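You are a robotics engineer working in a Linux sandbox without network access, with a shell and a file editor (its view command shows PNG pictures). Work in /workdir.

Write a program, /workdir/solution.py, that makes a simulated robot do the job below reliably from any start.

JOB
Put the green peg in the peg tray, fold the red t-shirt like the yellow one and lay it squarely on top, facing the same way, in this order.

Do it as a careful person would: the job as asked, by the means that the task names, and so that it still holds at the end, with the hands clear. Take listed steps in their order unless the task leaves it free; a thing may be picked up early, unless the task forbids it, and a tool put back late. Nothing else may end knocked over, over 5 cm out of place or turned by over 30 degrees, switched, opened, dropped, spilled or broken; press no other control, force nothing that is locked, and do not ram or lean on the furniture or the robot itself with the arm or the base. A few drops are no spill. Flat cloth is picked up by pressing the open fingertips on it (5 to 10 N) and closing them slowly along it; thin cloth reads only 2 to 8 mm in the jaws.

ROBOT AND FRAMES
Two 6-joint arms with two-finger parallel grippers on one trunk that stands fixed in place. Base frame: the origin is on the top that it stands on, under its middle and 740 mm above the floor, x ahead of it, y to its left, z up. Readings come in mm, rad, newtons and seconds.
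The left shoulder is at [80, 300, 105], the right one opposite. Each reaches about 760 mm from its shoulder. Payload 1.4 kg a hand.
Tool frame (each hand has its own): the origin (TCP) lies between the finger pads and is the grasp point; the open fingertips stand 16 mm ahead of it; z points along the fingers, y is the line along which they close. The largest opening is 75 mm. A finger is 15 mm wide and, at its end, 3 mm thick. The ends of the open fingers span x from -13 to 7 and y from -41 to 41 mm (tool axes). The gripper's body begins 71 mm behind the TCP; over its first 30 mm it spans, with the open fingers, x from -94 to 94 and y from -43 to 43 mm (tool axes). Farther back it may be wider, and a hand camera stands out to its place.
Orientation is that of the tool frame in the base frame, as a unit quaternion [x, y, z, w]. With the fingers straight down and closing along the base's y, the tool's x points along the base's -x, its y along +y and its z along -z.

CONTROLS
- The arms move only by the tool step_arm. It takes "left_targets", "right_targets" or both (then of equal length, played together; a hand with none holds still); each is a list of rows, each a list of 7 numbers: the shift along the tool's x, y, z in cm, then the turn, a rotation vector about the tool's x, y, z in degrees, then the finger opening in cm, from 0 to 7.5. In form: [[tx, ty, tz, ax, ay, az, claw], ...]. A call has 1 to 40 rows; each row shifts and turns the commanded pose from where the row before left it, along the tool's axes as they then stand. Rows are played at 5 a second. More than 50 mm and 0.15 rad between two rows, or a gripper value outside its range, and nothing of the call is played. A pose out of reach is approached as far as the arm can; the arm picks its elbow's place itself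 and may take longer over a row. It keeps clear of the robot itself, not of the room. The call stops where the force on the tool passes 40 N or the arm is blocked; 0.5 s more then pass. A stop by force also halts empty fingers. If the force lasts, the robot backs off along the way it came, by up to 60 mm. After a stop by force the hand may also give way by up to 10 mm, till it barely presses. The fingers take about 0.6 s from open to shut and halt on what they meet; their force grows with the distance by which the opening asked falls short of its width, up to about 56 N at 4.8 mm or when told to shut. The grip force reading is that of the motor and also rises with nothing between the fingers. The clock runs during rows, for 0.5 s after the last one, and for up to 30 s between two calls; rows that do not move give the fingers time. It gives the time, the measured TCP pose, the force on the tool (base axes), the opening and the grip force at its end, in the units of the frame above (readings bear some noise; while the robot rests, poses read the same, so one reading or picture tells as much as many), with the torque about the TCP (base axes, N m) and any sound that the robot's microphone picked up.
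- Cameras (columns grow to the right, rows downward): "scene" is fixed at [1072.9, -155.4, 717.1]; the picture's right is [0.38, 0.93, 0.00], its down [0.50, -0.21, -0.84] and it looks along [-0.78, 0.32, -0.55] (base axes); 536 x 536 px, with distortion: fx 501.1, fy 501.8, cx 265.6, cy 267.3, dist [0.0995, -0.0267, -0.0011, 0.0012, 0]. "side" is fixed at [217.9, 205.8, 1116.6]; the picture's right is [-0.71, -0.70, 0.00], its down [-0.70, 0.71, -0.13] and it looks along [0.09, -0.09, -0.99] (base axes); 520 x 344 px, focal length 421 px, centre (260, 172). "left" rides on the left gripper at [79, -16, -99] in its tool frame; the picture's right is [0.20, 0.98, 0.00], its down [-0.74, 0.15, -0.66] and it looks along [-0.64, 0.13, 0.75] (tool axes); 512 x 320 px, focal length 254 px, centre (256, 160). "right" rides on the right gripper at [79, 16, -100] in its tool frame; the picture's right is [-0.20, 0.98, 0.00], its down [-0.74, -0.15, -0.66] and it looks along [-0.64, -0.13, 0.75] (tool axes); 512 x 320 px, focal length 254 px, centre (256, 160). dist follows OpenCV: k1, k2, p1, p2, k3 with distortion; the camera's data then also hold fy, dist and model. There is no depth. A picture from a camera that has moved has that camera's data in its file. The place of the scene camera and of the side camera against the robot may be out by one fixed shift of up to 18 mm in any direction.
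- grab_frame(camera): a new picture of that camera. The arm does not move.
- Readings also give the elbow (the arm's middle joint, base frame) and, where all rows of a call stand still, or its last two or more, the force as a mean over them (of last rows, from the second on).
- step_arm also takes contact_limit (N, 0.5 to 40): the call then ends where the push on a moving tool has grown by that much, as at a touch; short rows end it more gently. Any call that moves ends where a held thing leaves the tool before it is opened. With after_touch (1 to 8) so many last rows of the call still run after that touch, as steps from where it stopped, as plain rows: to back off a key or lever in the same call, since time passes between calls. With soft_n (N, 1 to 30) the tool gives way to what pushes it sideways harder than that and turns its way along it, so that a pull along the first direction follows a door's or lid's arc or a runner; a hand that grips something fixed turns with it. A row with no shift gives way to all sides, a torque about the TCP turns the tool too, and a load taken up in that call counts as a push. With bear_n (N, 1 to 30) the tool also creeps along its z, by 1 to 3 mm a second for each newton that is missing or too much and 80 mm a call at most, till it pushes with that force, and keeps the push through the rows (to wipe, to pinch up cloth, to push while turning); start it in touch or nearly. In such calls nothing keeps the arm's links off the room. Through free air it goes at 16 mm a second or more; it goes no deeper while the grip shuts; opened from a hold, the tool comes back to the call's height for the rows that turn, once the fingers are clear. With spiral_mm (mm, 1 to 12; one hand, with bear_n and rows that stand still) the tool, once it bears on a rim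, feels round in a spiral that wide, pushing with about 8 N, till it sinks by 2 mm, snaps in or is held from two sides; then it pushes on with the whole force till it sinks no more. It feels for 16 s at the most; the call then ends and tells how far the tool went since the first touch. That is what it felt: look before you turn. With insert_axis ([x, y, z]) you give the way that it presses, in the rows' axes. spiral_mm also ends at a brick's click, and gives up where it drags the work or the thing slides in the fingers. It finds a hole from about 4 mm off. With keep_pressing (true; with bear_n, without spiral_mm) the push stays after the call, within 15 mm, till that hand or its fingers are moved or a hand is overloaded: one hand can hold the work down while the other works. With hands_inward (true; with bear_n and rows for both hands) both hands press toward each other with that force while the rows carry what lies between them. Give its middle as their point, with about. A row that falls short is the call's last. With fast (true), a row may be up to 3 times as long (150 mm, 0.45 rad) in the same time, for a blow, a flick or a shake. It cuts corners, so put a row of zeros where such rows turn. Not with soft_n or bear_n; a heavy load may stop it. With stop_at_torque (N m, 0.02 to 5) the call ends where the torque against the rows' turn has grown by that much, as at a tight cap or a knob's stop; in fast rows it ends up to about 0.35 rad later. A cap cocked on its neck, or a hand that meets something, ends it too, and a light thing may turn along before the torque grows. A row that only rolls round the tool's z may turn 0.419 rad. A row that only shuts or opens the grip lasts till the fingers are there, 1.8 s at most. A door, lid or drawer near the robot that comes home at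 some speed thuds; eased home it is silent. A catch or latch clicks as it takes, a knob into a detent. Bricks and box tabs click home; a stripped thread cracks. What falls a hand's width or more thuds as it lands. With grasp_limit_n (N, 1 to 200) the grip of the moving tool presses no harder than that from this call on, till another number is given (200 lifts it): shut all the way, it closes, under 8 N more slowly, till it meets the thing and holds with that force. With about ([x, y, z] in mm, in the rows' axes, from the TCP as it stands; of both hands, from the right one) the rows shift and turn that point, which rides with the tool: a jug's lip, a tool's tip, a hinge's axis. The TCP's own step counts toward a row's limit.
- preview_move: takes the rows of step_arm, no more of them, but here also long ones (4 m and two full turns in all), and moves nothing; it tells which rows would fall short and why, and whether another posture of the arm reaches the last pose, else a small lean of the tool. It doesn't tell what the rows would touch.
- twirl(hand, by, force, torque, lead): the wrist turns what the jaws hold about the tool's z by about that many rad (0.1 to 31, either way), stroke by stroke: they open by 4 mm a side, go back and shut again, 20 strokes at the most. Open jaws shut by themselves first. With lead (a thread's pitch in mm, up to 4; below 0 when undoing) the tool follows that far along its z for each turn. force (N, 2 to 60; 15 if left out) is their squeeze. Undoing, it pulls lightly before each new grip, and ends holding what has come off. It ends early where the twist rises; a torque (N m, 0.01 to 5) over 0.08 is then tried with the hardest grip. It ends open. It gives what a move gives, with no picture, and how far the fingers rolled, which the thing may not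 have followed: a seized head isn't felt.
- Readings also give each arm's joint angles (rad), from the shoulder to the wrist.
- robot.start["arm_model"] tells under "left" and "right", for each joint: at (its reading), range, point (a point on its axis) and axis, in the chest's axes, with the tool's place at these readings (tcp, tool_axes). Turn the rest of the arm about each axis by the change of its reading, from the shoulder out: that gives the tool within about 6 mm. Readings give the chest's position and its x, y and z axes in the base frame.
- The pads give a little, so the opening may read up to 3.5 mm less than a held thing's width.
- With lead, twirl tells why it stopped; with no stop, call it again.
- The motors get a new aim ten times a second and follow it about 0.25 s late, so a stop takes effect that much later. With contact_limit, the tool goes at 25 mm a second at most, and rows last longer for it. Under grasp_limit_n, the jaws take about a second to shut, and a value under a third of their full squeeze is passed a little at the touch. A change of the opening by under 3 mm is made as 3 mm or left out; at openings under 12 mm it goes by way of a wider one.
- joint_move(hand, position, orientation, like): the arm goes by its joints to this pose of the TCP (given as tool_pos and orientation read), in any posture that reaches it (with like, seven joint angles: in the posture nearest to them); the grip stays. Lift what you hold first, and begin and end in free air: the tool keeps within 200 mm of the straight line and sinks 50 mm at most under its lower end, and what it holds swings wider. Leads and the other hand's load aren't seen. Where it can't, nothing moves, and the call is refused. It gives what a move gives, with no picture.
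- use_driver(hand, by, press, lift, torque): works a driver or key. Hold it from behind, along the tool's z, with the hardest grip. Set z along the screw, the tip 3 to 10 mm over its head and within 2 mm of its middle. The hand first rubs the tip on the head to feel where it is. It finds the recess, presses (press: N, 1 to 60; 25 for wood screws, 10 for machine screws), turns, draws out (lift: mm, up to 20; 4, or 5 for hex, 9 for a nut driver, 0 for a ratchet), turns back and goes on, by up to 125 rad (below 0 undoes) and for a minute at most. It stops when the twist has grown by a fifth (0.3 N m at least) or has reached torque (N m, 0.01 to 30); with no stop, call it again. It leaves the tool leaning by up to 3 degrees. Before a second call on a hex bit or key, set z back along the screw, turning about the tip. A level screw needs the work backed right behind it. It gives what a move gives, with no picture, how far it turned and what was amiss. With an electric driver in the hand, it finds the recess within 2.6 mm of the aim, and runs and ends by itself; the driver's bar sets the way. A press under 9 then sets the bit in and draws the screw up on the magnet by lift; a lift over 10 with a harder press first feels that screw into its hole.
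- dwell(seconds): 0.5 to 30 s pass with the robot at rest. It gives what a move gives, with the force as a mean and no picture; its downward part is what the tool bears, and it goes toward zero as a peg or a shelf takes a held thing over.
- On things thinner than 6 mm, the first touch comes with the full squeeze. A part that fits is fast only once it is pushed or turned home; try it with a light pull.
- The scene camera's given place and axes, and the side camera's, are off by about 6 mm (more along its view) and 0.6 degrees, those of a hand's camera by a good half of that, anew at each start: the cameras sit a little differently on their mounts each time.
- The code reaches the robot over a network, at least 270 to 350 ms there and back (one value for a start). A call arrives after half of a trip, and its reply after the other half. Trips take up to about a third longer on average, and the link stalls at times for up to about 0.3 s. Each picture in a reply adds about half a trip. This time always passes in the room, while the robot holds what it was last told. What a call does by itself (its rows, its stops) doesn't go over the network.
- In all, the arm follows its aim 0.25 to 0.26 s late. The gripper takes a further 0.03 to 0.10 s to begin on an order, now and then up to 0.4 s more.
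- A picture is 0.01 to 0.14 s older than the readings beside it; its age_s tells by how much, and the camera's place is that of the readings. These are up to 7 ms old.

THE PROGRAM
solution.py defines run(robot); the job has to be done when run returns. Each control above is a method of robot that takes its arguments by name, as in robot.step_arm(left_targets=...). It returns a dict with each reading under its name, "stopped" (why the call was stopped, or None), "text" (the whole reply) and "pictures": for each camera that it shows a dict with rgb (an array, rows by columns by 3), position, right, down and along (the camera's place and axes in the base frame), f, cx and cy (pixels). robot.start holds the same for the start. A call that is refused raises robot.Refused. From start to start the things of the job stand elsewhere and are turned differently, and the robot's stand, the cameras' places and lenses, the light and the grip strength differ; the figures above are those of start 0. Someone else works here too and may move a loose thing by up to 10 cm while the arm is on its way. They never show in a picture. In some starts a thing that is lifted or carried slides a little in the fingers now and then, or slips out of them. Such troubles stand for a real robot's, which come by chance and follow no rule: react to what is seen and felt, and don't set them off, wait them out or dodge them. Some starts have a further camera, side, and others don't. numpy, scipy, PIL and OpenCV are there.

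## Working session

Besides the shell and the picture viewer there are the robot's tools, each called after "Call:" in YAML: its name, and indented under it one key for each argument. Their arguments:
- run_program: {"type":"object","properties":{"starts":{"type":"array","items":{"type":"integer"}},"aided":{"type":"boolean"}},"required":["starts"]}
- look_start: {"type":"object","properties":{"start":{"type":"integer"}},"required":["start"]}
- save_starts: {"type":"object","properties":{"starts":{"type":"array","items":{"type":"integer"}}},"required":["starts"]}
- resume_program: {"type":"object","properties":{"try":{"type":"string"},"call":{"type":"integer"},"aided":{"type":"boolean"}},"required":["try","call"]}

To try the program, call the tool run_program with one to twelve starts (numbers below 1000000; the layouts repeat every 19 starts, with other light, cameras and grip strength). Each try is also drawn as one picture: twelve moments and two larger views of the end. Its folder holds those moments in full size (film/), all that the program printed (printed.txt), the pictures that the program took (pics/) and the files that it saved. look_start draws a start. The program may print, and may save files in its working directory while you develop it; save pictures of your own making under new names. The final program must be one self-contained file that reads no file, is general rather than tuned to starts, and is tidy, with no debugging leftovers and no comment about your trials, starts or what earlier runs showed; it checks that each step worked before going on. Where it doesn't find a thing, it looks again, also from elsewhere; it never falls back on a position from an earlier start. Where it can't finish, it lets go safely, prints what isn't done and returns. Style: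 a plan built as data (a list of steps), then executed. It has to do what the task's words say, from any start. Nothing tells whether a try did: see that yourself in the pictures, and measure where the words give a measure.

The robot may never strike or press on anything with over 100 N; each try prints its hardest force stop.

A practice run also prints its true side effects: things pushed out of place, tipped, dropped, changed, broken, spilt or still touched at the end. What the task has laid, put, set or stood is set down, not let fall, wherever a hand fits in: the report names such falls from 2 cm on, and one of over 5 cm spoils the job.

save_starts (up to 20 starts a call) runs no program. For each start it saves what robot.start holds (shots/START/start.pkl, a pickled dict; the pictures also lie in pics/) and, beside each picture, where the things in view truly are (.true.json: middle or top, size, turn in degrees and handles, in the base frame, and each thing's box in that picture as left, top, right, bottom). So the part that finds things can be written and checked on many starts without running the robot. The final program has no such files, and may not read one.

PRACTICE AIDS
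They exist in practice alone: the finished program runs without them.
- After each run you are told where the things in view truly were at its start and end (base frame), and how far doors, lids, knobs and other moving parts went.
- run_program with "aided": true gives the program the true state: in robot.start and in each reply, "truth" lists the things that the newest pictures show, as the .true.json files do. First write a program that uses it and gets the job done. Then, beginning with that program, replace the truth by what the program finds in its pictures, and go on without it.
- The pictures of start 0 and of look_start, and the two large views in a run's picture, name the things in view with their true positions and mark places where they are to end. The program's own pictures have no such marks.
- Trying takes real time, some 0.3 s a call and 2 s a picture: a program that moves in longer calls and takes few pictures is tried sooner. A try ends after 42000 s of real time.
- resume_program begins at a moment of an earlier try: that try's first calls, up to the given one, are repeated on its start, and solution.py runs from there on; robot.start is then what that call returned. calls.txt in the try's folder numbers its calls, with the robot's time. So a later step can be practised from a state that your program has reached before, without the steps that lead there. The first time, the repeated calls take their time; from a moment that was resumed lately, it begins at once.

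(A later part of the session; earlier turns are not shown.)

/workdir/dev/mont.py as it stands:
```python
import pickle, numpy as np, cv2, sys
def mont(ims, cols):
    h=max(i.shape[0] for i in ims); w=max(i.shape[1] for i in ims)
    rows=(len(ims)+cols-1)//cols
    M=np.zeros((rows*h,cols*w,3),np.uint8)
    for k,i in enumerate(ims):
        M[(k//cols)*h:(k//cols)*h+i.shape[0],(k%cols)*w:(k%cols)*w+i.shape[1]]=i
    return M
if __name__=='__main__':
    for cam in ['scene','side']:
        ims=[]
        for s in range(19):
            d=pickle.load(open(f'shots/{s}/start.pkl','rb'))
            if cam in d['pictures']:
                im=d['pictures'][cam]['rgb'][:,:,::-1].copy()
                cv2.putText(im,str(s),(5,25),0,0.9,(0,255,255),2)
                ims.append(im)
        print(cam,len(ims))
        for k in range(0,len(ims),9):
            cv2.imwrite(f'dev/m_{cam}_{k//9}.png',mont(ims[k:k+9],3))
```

```bash
cd /workdir; grep -E "^==|SETBACK|Error|VARIANT|seam|packet" runs/012_start*/log.txt | cut -c1-260 | sed 's/runs.012_//; s/.log.txt//' | grep -vE "== (put_peg|open_heap)"; python3 dev/last.py 012 bare_side,fold_sides,fold_in_half 0 1 2 4 5 7 res=1.6; cp dev/o.png dev/o1.png;  python3 dev/last.py 012 bare_side,fold_sides,fold_in_half 8 9 12 13 15 16 res=1.6; cp dev/o.png dev/o2.png
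```

```text
start0:VARIANT 0 {'bite': 34, 'sweep': 1.0, 'rise': 0.27, 'tent': 36, 'apex': 0, 'lean': 0.6, 'half': 40, 'hold': 'scoop', 'over': 10, 'side': 0.55}
start0:== bare_side 0 call 25
start0:== fold_sides 0 call 34
start0:   seam [ 156.4 -226.5    0. ] 5 {'right': array([ 127.3, -337.7,    0. ]), 'left': array([ 476.6, -314.5,    0. ])} edge -379.0
start0:== fold_in_half 0 call 47
start0:== lay_on_pile 0 call 58
start0:   packet 255.54959782051415 Box(centre=array([ 297.3, -214. ,    0. ]), angle=1.229150975299373, size=(271.13726806640625, 258.1077880859375)) fold [ 171.2 -190.9    0. ] pile Box(centre=array([ 634., -218.,   42.]), angle=np.float64(-
start1:VARIANT 1 {'bite': 34, 'sweep': 1.0, 'rise': 0.27, 'tent': 36, 'apex': 1, 'lean': 0.6, 'half': 40, 'hold': 'tent', 'over': 10, 'side': 0.55}
start1:== bare_side 0 call 24
start1:== fold_sides 0 call 34
start1:   seam [ 215.5 -169.8    0. ] -2 {'right': array([  99.6, -271.4,    0. ]), 'left': array([ 452.8, -296.3,    0. ])} edge -385.0
start1:== fold_in_half 0 call 47
start1:== lay_on_pile 0 call 58
start1:   packet 226.55625305318506 Box(centre=array([ 261. , -194.3,    0. ]), angle=1.3618425771384075, size=(265.98773193359375, 233.1199493408203)) fold [ 150.4 -185.7    0. ] pile Box(centre=array([ 592., -220.,   42.]), angle=np.float64(
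start12:VARIANT 12 {'bite': 34, 'sweep': 1.0, 'rise': 0.2, 'tent': 36, 'apex': 0, 'lean': 0.6, 'half': 40, 'hold': 'slant', 'over': 10, 'side': 0.55}
start12:== bare_side 0 call 25
start12:== fold_sides 0 call 35
start12:   seam [ 195.5 -197.5    0. ] 7 {'right': array([ 125.2, -315. ,    0. ]), 'left': array([ 473.6, -281.2,    0. ])} edge -383.0
start12:== fold_in_half 0 call 47
start12:== lay_on_pile 0 call 58
start12:   packet 231.1480816525945 Box(centre=array([ 281.8, -230.1,    0. ]), angle=-1.423541461561359, size=(260.006103515625, 232.6453857421875)) fold [ 167.6 -242.9    0. ] pile Box(centre=array([ 652., -214.,   42.]), angle=np.float64(-1
start13:VARIANT 13 {'bite': 34, 'sweep': 1.0, 'rise': 0.2, 'tent': 36, 'apex': 1, 'lean': 0.6, 'half': 40, 'hold': 'scoop', 'over': 10, 'side': 0.55}
start13:== bare_side 0 call 25
start13:== fold_sides 0 call 35
start13:   seam [ 206.9 -205.1    0. ] 17 {'right': array([ 110.9, -340.4,    0. ]), 'left': array([ 473.9, -238.7,    0. ])} edge -337.0
start13:== fold_in_half 0 call 48
start13:== lay_on_pile 0 call 59
start13:   packet 216.54019488840345 Box(centre=array([ 279.2, -203.2,    0. ]), angle=0.15803128000551592, size=(218.41664123535156, 207.3542022705078)) fold [ 174.7 -229.3    0. ] pile Box(centre=array([ 618., -176.,   42.]), angle=np.float6
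start15:VARIANT 15 {'bite': 34, 'sweep': 1.0, 'rise': 0.2, 'tent': 36, 'apex': 0, 'lean': 0.6, 'half': 40, 'hold': 'tent', 'over': 35, 'side': 0.55}
start15:== bare_side 0 call 25
start15:== fold_sides 0 call 34
start15:   seam [ 147.4 -226.2    0. ] 0 {'right': array([  52.3, -333.8,    0. ]), 'left': array([ 416.4, -342.2,    0. ])} edge -385.0
start15:== fold_in_half 0 call 46
start15:== lay_on_pile 0 call 56
start15:   packet 225.30415004196314 Box(centre=array([ 237., -264.,    0.]), angle=-1.5707963267948966, size=(240.0, 226.0)) fold [ 124.7 -264.6    0. ] pile Box(centre=array([ 566., -216.,   42.]), angle=np.float64(-1.4514296850225055), size
start16:VARIANT 16 {'bite': 34, 'sweep': 1.0, 'rise': 0.2, 'tent': 36, 'apex': 1, 'lean': 0.6, 'half': 40, 'hold': 'slant', 'over': 35, 'side': 0.55}
start16:== bare_side 0 call 24
start16:== fold_sides 0 call 34
start16:   seam [ 201.7 -219.1    0. ] 11 {'right': array([  90.8, -348.2,    0. ]), 'left': array([ 457.3, -290.1,    0. ])} edge -381.0
start16:== fold_in_half 0 call 47
start16:== lay_on_pile 0 call 57
start16:   packet 219.856477315721 Box(centre=array([ 260.3, -211.6,    0. ]), angle=0.23489893078631363, size=(224.08572387695312, 187.16506958007812)) fold [ 155.4 -236.7    0. ] pile Box(centre=array([ 600., -216.,   42.]), angle=np.float64
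start2:VARIANT 2 {'bite': 34, 'sweep': 1.0, 'rise': 0.27, 'tent': 36, 'apex': 0, 'lean': 0.6, 'half': 40, 'hold': 'slant', 'over': 35, 'side': 0.55}
start2:== bare_side 0 call 24
start2:== fold_sides 0 call 33
start2:   seam [ 256.1 -195.6    0. ] -2 {'right': array([ 123.1, -297. ,    0. ]), 'left': array([ 476.1, -320.5,    0. ])} edge -391.0
start2:== fold_in_half 0 call 46
start2:== lay_on_pile 0 call 56
start2:   packet 213.60295731473877 Box(centre=array([ 288.7, -229.9,    0. ]), angle=1.4511640679932833, size=(235.46063232421875, 216.4650115966797)) fold [ 183.9 -218.4    0. ] pile Box(centre=array([ 718., -228.,   42.]), angle=np.float64(
start2:   SETBACK stopped in row 10 (left hand): the held thing left the tool; the commanded pose is now the measured one
start4:VARIANT 4 {'bite': 34, 'sweep': 1.0, 'rise': 0.27, 'tent': 36, 'apex': 1, 'lean': 0.6, 'half': 40, 'hold': 'scoop', 'over': 35, 'side': 0.55}
start4:== bare_side 0 call 24
start4:== fold_sides 0 call 33
start4:   seam [ 238.2 -217.1    0. ] 23 {'right': array([ 115.2, -368.4,    0. ]), 'left': array([ 472.9, -232.8,    0. ])} edge -343.0
start4:== fold_in_half 0 call 46
start4:   SETBACK the fingers closed on nothing
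start4:== fold_in_half 1 call 55
start4:== lay_on_pile 0 call 66
start4:   packet 266.4654303342376 Box(centre=array([ 277.7, -229.6,    0. ]), angle=0.6246277889212726, size=(267.5235900878906, 198.79222106933594)) fold [ 163.3 -297.9    0. ] pile Box(centre=array([ 674., -190.,   42.]), angle=np.float64(-
start5:VARIANT 5 {'bite': 34, 'sweep': 1.0, 'rise': 0.27, 'tent': 36, 'apex': 0, 'lean': 0.6, 'half': 30, 'hold': 'tent', 'over': 10, 'side': 0.55}
start5:== bare_side 0 call 24
start5:== fold_sides 0 call 34
start5:   seam [ 137.1 -156.9    0. ] 11 {'right': array([  92. , -273.9,    0. ]), 'left': array([ 458.5, -215.1,    0. ])} edge -325.0
start5:== fold_in_half 0 call 47
start5:== lay_on_pile 0 call 58
start5:   packet 231.62201136686673 Box(centre=array([ 258.6, -184.5,    0. ]), angle=-1.4151180161914931, size=(301.4456481933594, 232.880615234375)) fold [ 144.6 -201.2    0. ] pile Box(centre=array([ 640., -156.,   42.]), angle=np.float64(0
start7:VARIANT 7 {'bite': 34, 'sweep': 1.0, 'rise': 0.27, 'tent': 36, 'apex': 1, 'lean': 0.6, 'half': 30, 'hold': 'slant', 'over': 10, 'side': 0.55}
start7:== bare_side 0 call 24
start7:== fold_sides 0 call 34
start7:   seam [ 246.4 -245.5    0. ] 21 {'right': array([ 131.1, -391.1,    0. ]), 'left': array([ 473.1, -277.2,    0. ])} edge -385.0
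start7:== fold_in_half 0 call 47
start7:   SETBACK the fingers closed on nothing
start7:== fold_in_half 1 call 57
start7:   SETBACK the fingers closed on nothing
start7:== fold_in_half 2 call 67
start7:== lay_on_pile 0 call 78
start7:   packet 238.88865603748505 Box(centre=array([ 282., -264.,    0.]), angle=0.0, size=(243.99996948242188, 207.99996948242188)) fold [ 165.1 -249.9    0. ] pile Box(centre=array([ 790., -224.,   42.]), angle=np.float64(-1.38636586327272
start8:VARIANT 8 {'bite': 34, 'sweep': 1.0, 'rise': 0.2, 'tent': 36, 'apex': 0, 'lean': 0.6, 'half': 30, 'hold': 'scoop', 'over': 35, 'side': 0.55}
start8:== bare_side 0 call 24
start8:== fold_sides 0 call 34
start8:   seam [ 196.9 -156.     0. ] 0 {'right': array([ 125.1, -263.2,    0. ]), 'left': array([ 477. , -273.1,    0. ])} edge -333.0
start8:== fold_in_half 0 call 47
start8:== lay_on_pile 0 call 58
start8:   packet 218.65351455269496 Box(centre=array([ 296.5, -194.4,    0. ]), angle=1.4910793932533366, size=(277.8369140625, 219.1536102294922)) fold [ 187.8 -184.9    0. ] pile Box(centre=array([ 794., -164.,   42.]), angle=np.float64(-1.5
start9:VARIANT 9 {'bite': 34, 'sweep': 1.0, 'rise': 0.2, 'tent': 36, 'apex': 1, 'lean': 0.6, 'half': 30, 'hold': 'tent', 'over': 35, 'side': 0.55}
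start9:== bare_side 0 call 25
start9:== fold_sides 0 call 35
start9:   seam [ 201.2 -246.6    0. ] 4 {'right': array([ 107.6, -362.1,    0. ]), 'left': array([ 477.4, -343.9,    0. ])} edge -399.0
start9:== fold_in_half 0 call 48
start9:   SETBACK the fingers closed on nothing
start9:== fold_in_half 1 call 57
start9:== lay_on_pile 0 call 67
start9:   packet 213.1654369512474 Box(centre=array([ 285.7, -265.8,    0. ]), angle=-0.18961414013644262, size=(219.57481384277344, 200.63613891601562)) fold [ 183.5 -250.2    0. ] pile Box(centre=array([ 726., -236.,   42.]), angle=np.float6
start9:   SETBACK stopped in row 22 (left hand): the held thing left the tool; the commanded pose is now the measured one
```

View /workdir/dev/o1.png

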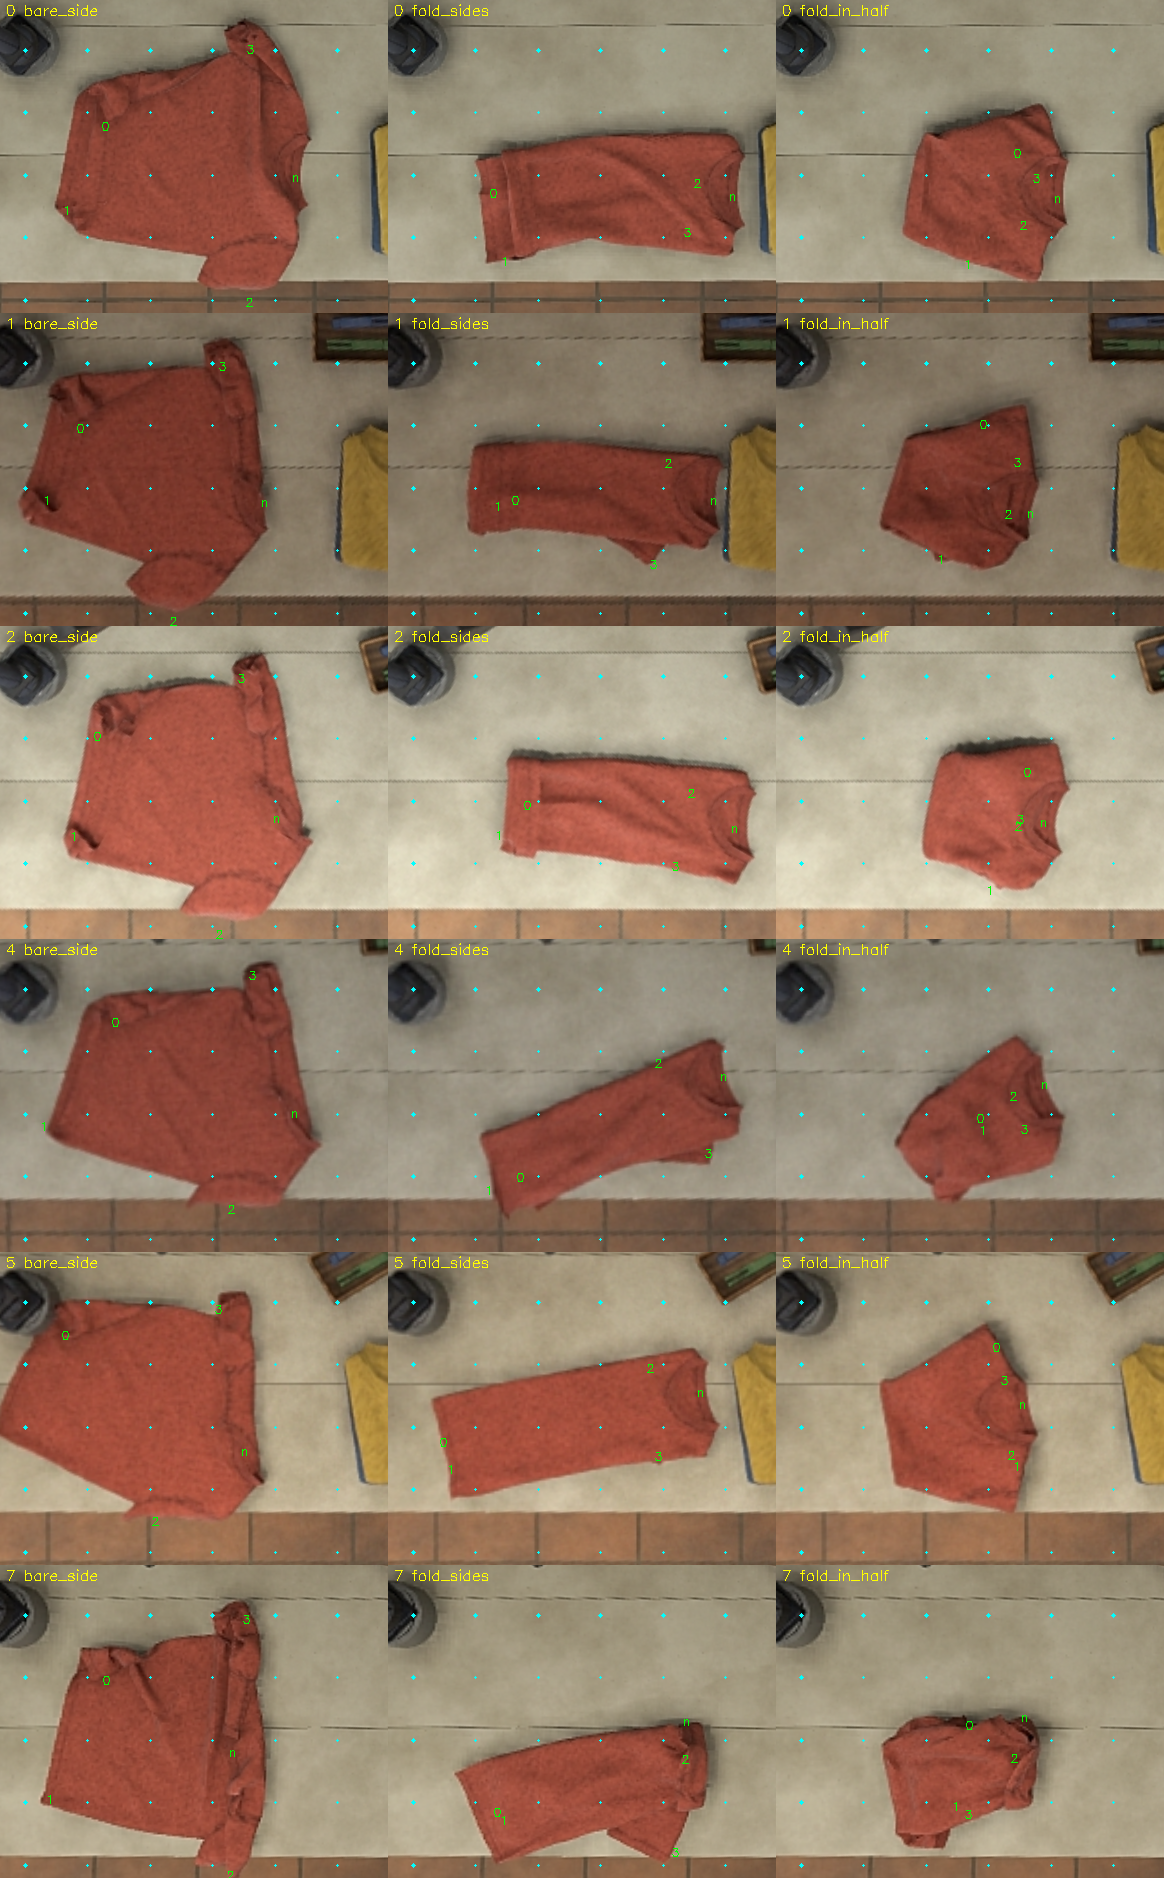

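View /workdir/dev/o2.png

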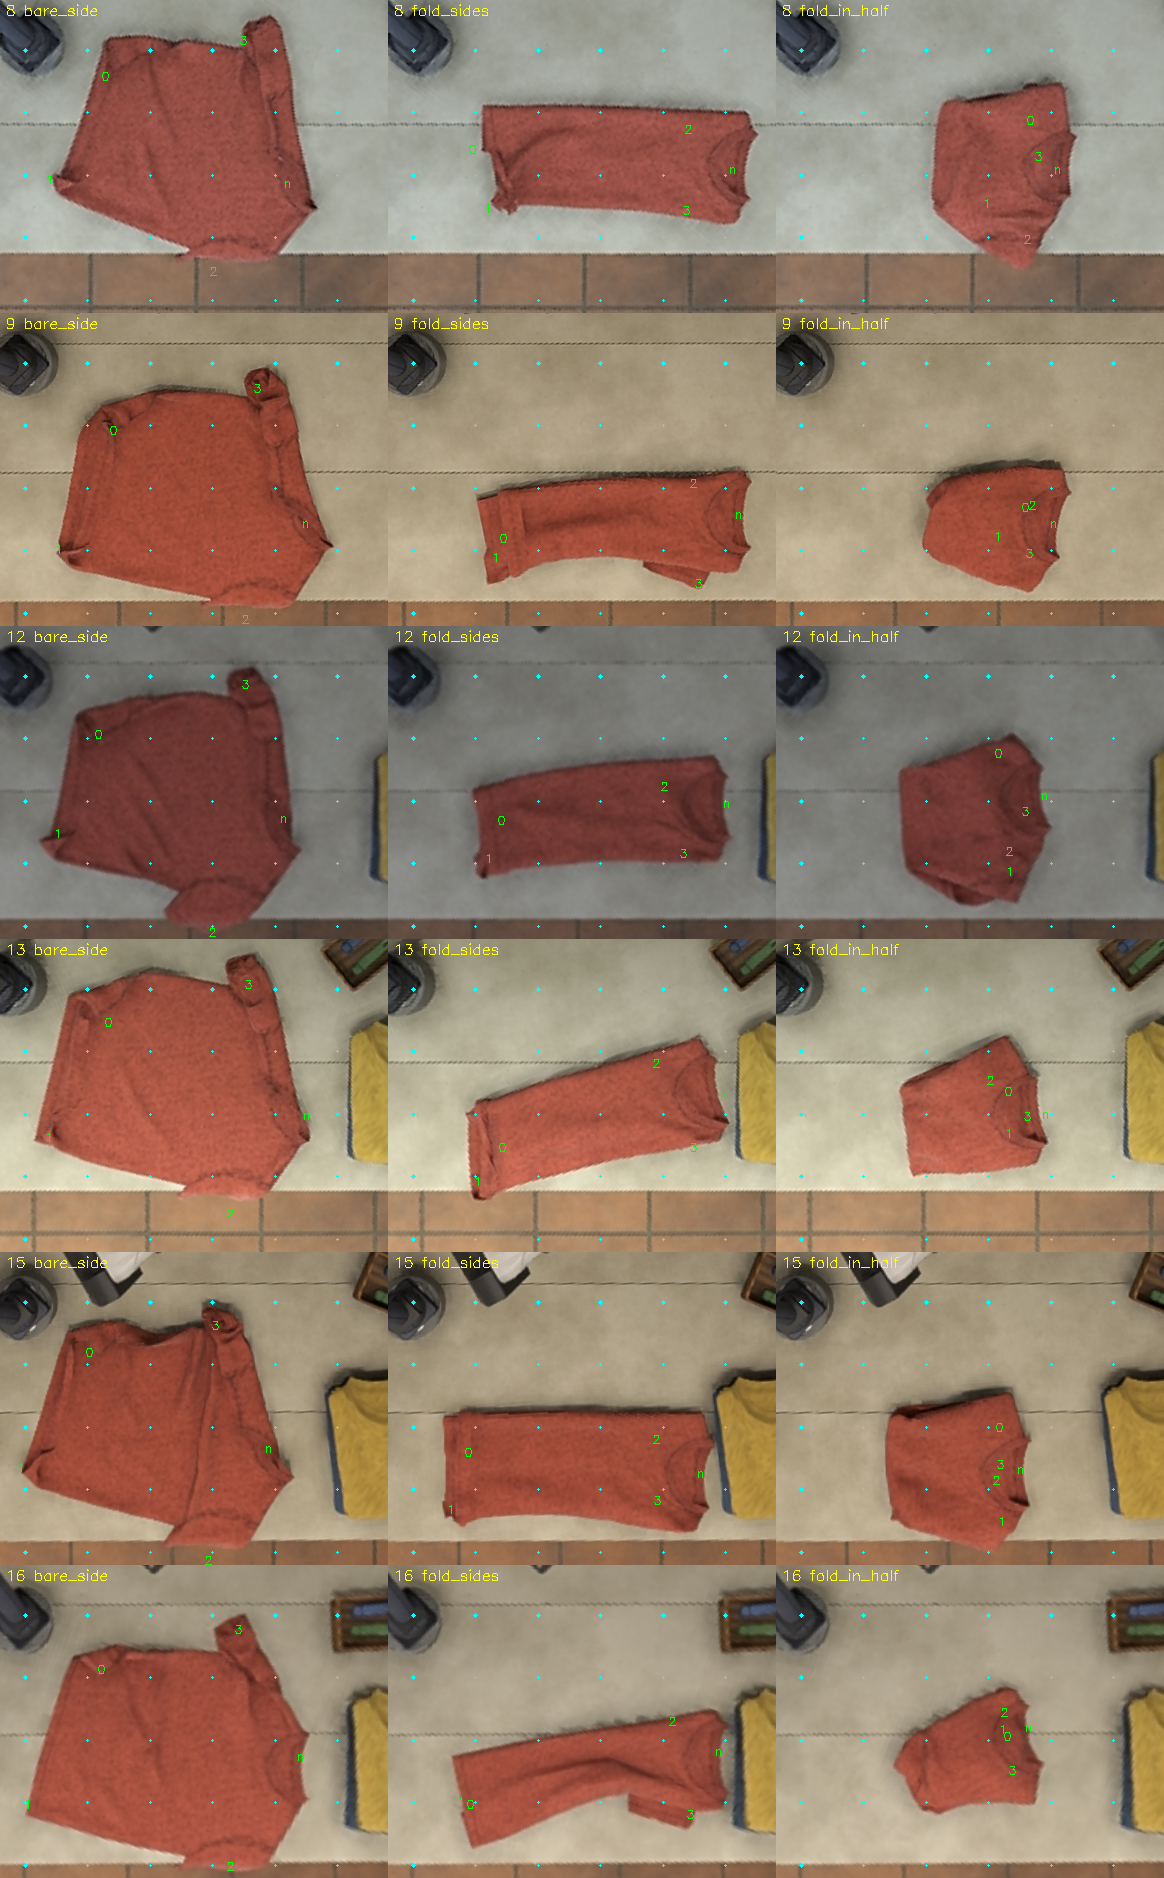

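```bash
cd /workdir; python3 dev/last.py 012 lay_on_pile 0 1 2 4 5 7 8 9 12 13 15 16 u0=380 u1=960 res=1.5 cols=4; cp dev/o.png dev/o1.png; python3 dev/show.py 012 scene fold_in_half raw 0 2 5 8 12 15; cp dev/o.png dev/o2.png; cat dev/show.py | head -60
```

```text
"""python3 dev/show.py RUN cam tag[,tag..] [raw] [starts..]: ortho maps in table axes (right=-U.. up=-V) of tagged snaps"""
import cv2,sys,glob,json,numpy as np,os
sys.path.insert(0,'/workdir/dev')
from mont import mont
from ortho import project
U=np.array([1,1,0])/2**.5; V=np.array([-1,1,0])/2**.5
def load(f):
    c=json.load(open(f[:-4]+'.json')); c['rgb']=cv2.imread(f)[:,:,::-1].copy(); return c
def snaps(d):
    """[(tag, {cam: file}, truth)]"""
    fs=sorted(f for f in glob.glob(f'{d}/pics/*.png') if not os.path.basename(f).startswith('000_') and os.path.exists(f[:-4]+'.json')); out=[]
    if not os.path.exists(f'{d}/snaps.txt'): return out
    for l in open(f'{d}/snaps.txt'):
        tag,cams,truth=eval(l); got={}
        for c in cams:
            if fs: got[c]=fs.pop(0); assert c in got[c],(c,got[c])
        out.append((tag,got,truth))
    return out
def uvmap(c,z=3,res=1.6,u0=-80,u1=560,v0=-460,v1=60):
    Vv,Uu=np.meshgrid(np.arange(v1,v0,-res),np.arange(u0,u1,res),indexing='ij')
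    P=Uu[...,None]*U+Vv[...,None]*V+[0,0,z]
    uv=np.nan_to_num(project(c,P),nan=-9).astype(np.float32)
    im=cv2.remap(c['rgb'],uv[...,0]-0.5,uv[...,1]-0.5,cv2.INTER_LINEAR)[:,:,::-1].copy()
    px=lambda u,v:(int((u-u0)/res),int((v1-v)/res))
    for u in range(-100,900,100):
        for v in range(-400,200,100): cv2.circle(im,px(u,v),1 if u and v else 2,(255,255,0),-1)
    return im,px
if __name__=='__main__':
    run,cam,tags=sys.argv[1:4]; rest=sys.argv[4:]; raw='raw' in rest; only=[a for a in rest if a.isdigit()]; kw=dict((a.split('=')[0],float(a.split('=')[1])) for a in rest if '=' in a); cols=int(kw.pop('cols',0)); sc=kw.pop('sc',0.7)
    ims=[]
    for d in sorted(glob.glob(f'/workdir/runs/{run}_start*'),key=lambda d:int(d.split('start')[1].split('_')[0])):
        s=d.split('start')[1]
        if only and s not in only: continue
        for tag,got,truth in snaps(d):
            if tag in tags.split(',') and cam in got:
                c=load(got[cam])
                if raw: im=cv2.resize(c['rgb'][:,:,::-1],None,fx=sc,fy=sc,interpolation=cv2.INTER_AREA if sc<1 else cv2.INTER_CUBIC)
                else:
                    im,px=uvmap(c,**kw); t=truth.get('red t-shirt')
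                    if t:
                        for k,p in enumerate(t['own_corners']+[t['neck']]): cv2.putText(im,'0123n'[k],tuple(np.add(px(p@U,p@V),(-4,4)).tolist()),0,0.4,(0,255,0),1)
                cv2.putText(im,s+' '+tag,(5,20),0,0.7,(0,255,255),2); ims.append(im)
    cv2.imwrite('/workdir/dev/o.png',mont(ims,cols or (3 if len(ims)<10 else 4)))
```

View /workdir/dev/o1.png

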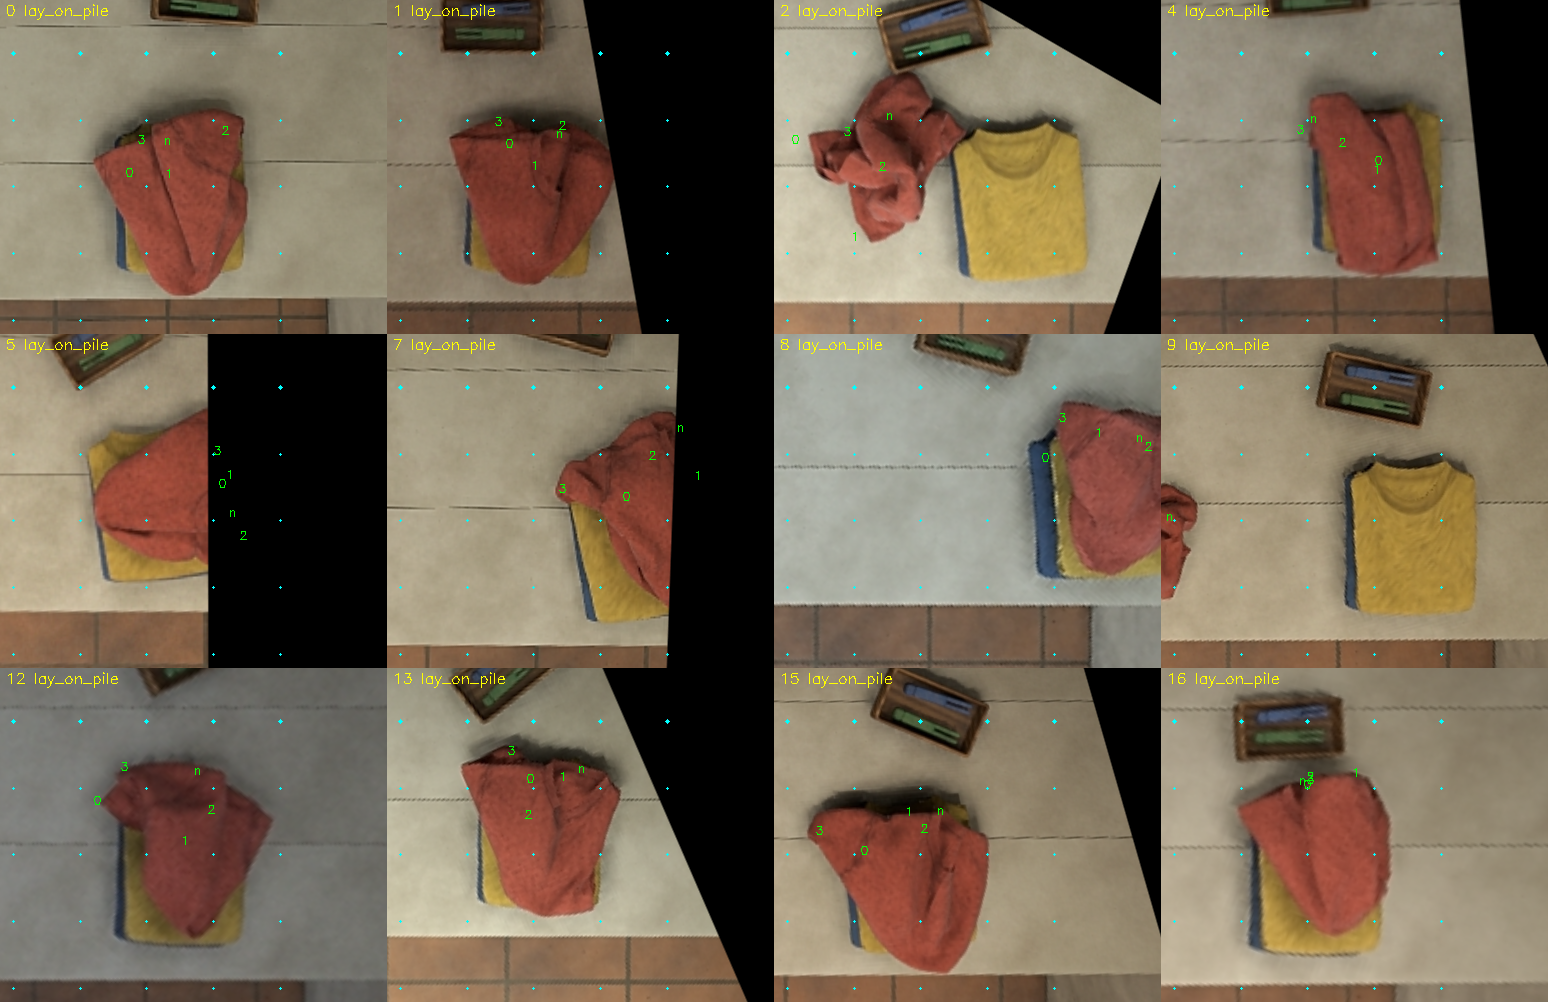

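```bash
cd /workdir; ls runs/012_start0/pics | head -80 | tr '\n' ' '; python3 dev/show.py 012 scene lay_on_pile raw 0 1 12 15 sc=0.9 cols=4; cp dev/o.png dev/o1.png; python3 dev/show.py 012 scene fold_in_half raw 0 2 5 8 12 15 sc=0.9 cols=3; cp dev/o.png dev/o2.png
```

```text
000_left.json 000_left.png 000_right.json 000_right.png 000_scene.json 000_scene.png 000_side.json 000_side.png 002_side.json 002_side.png 005_left.json 005_left.png 012_left.json 012_left.png 020_side.json 020_side.png 023_right.json 023_right.png 024_left.json 024_left.png 034_side.json 034_side.png 037_right.json 037_right.png 038_left.json 038_left.png 047_side.json 047_side.png 050_right.json 050_right.png 051_left.json 051_left.png 058_side.json 058_side.png 063_side.json 063_side.png 064_scene.json 064_scene.png 066_left.json 066_left.png 067_right.json 067_right.png 076_side.json 076_side.png 077_scene.json 077_scene.png 079_left.json 079_left.png 082_left.json 082_left.png 089_scene.json 089_scene.png 091_scene.json 091_scene.png 094_side.json 094_side.png 095_scene.json 095_scene.png 
```

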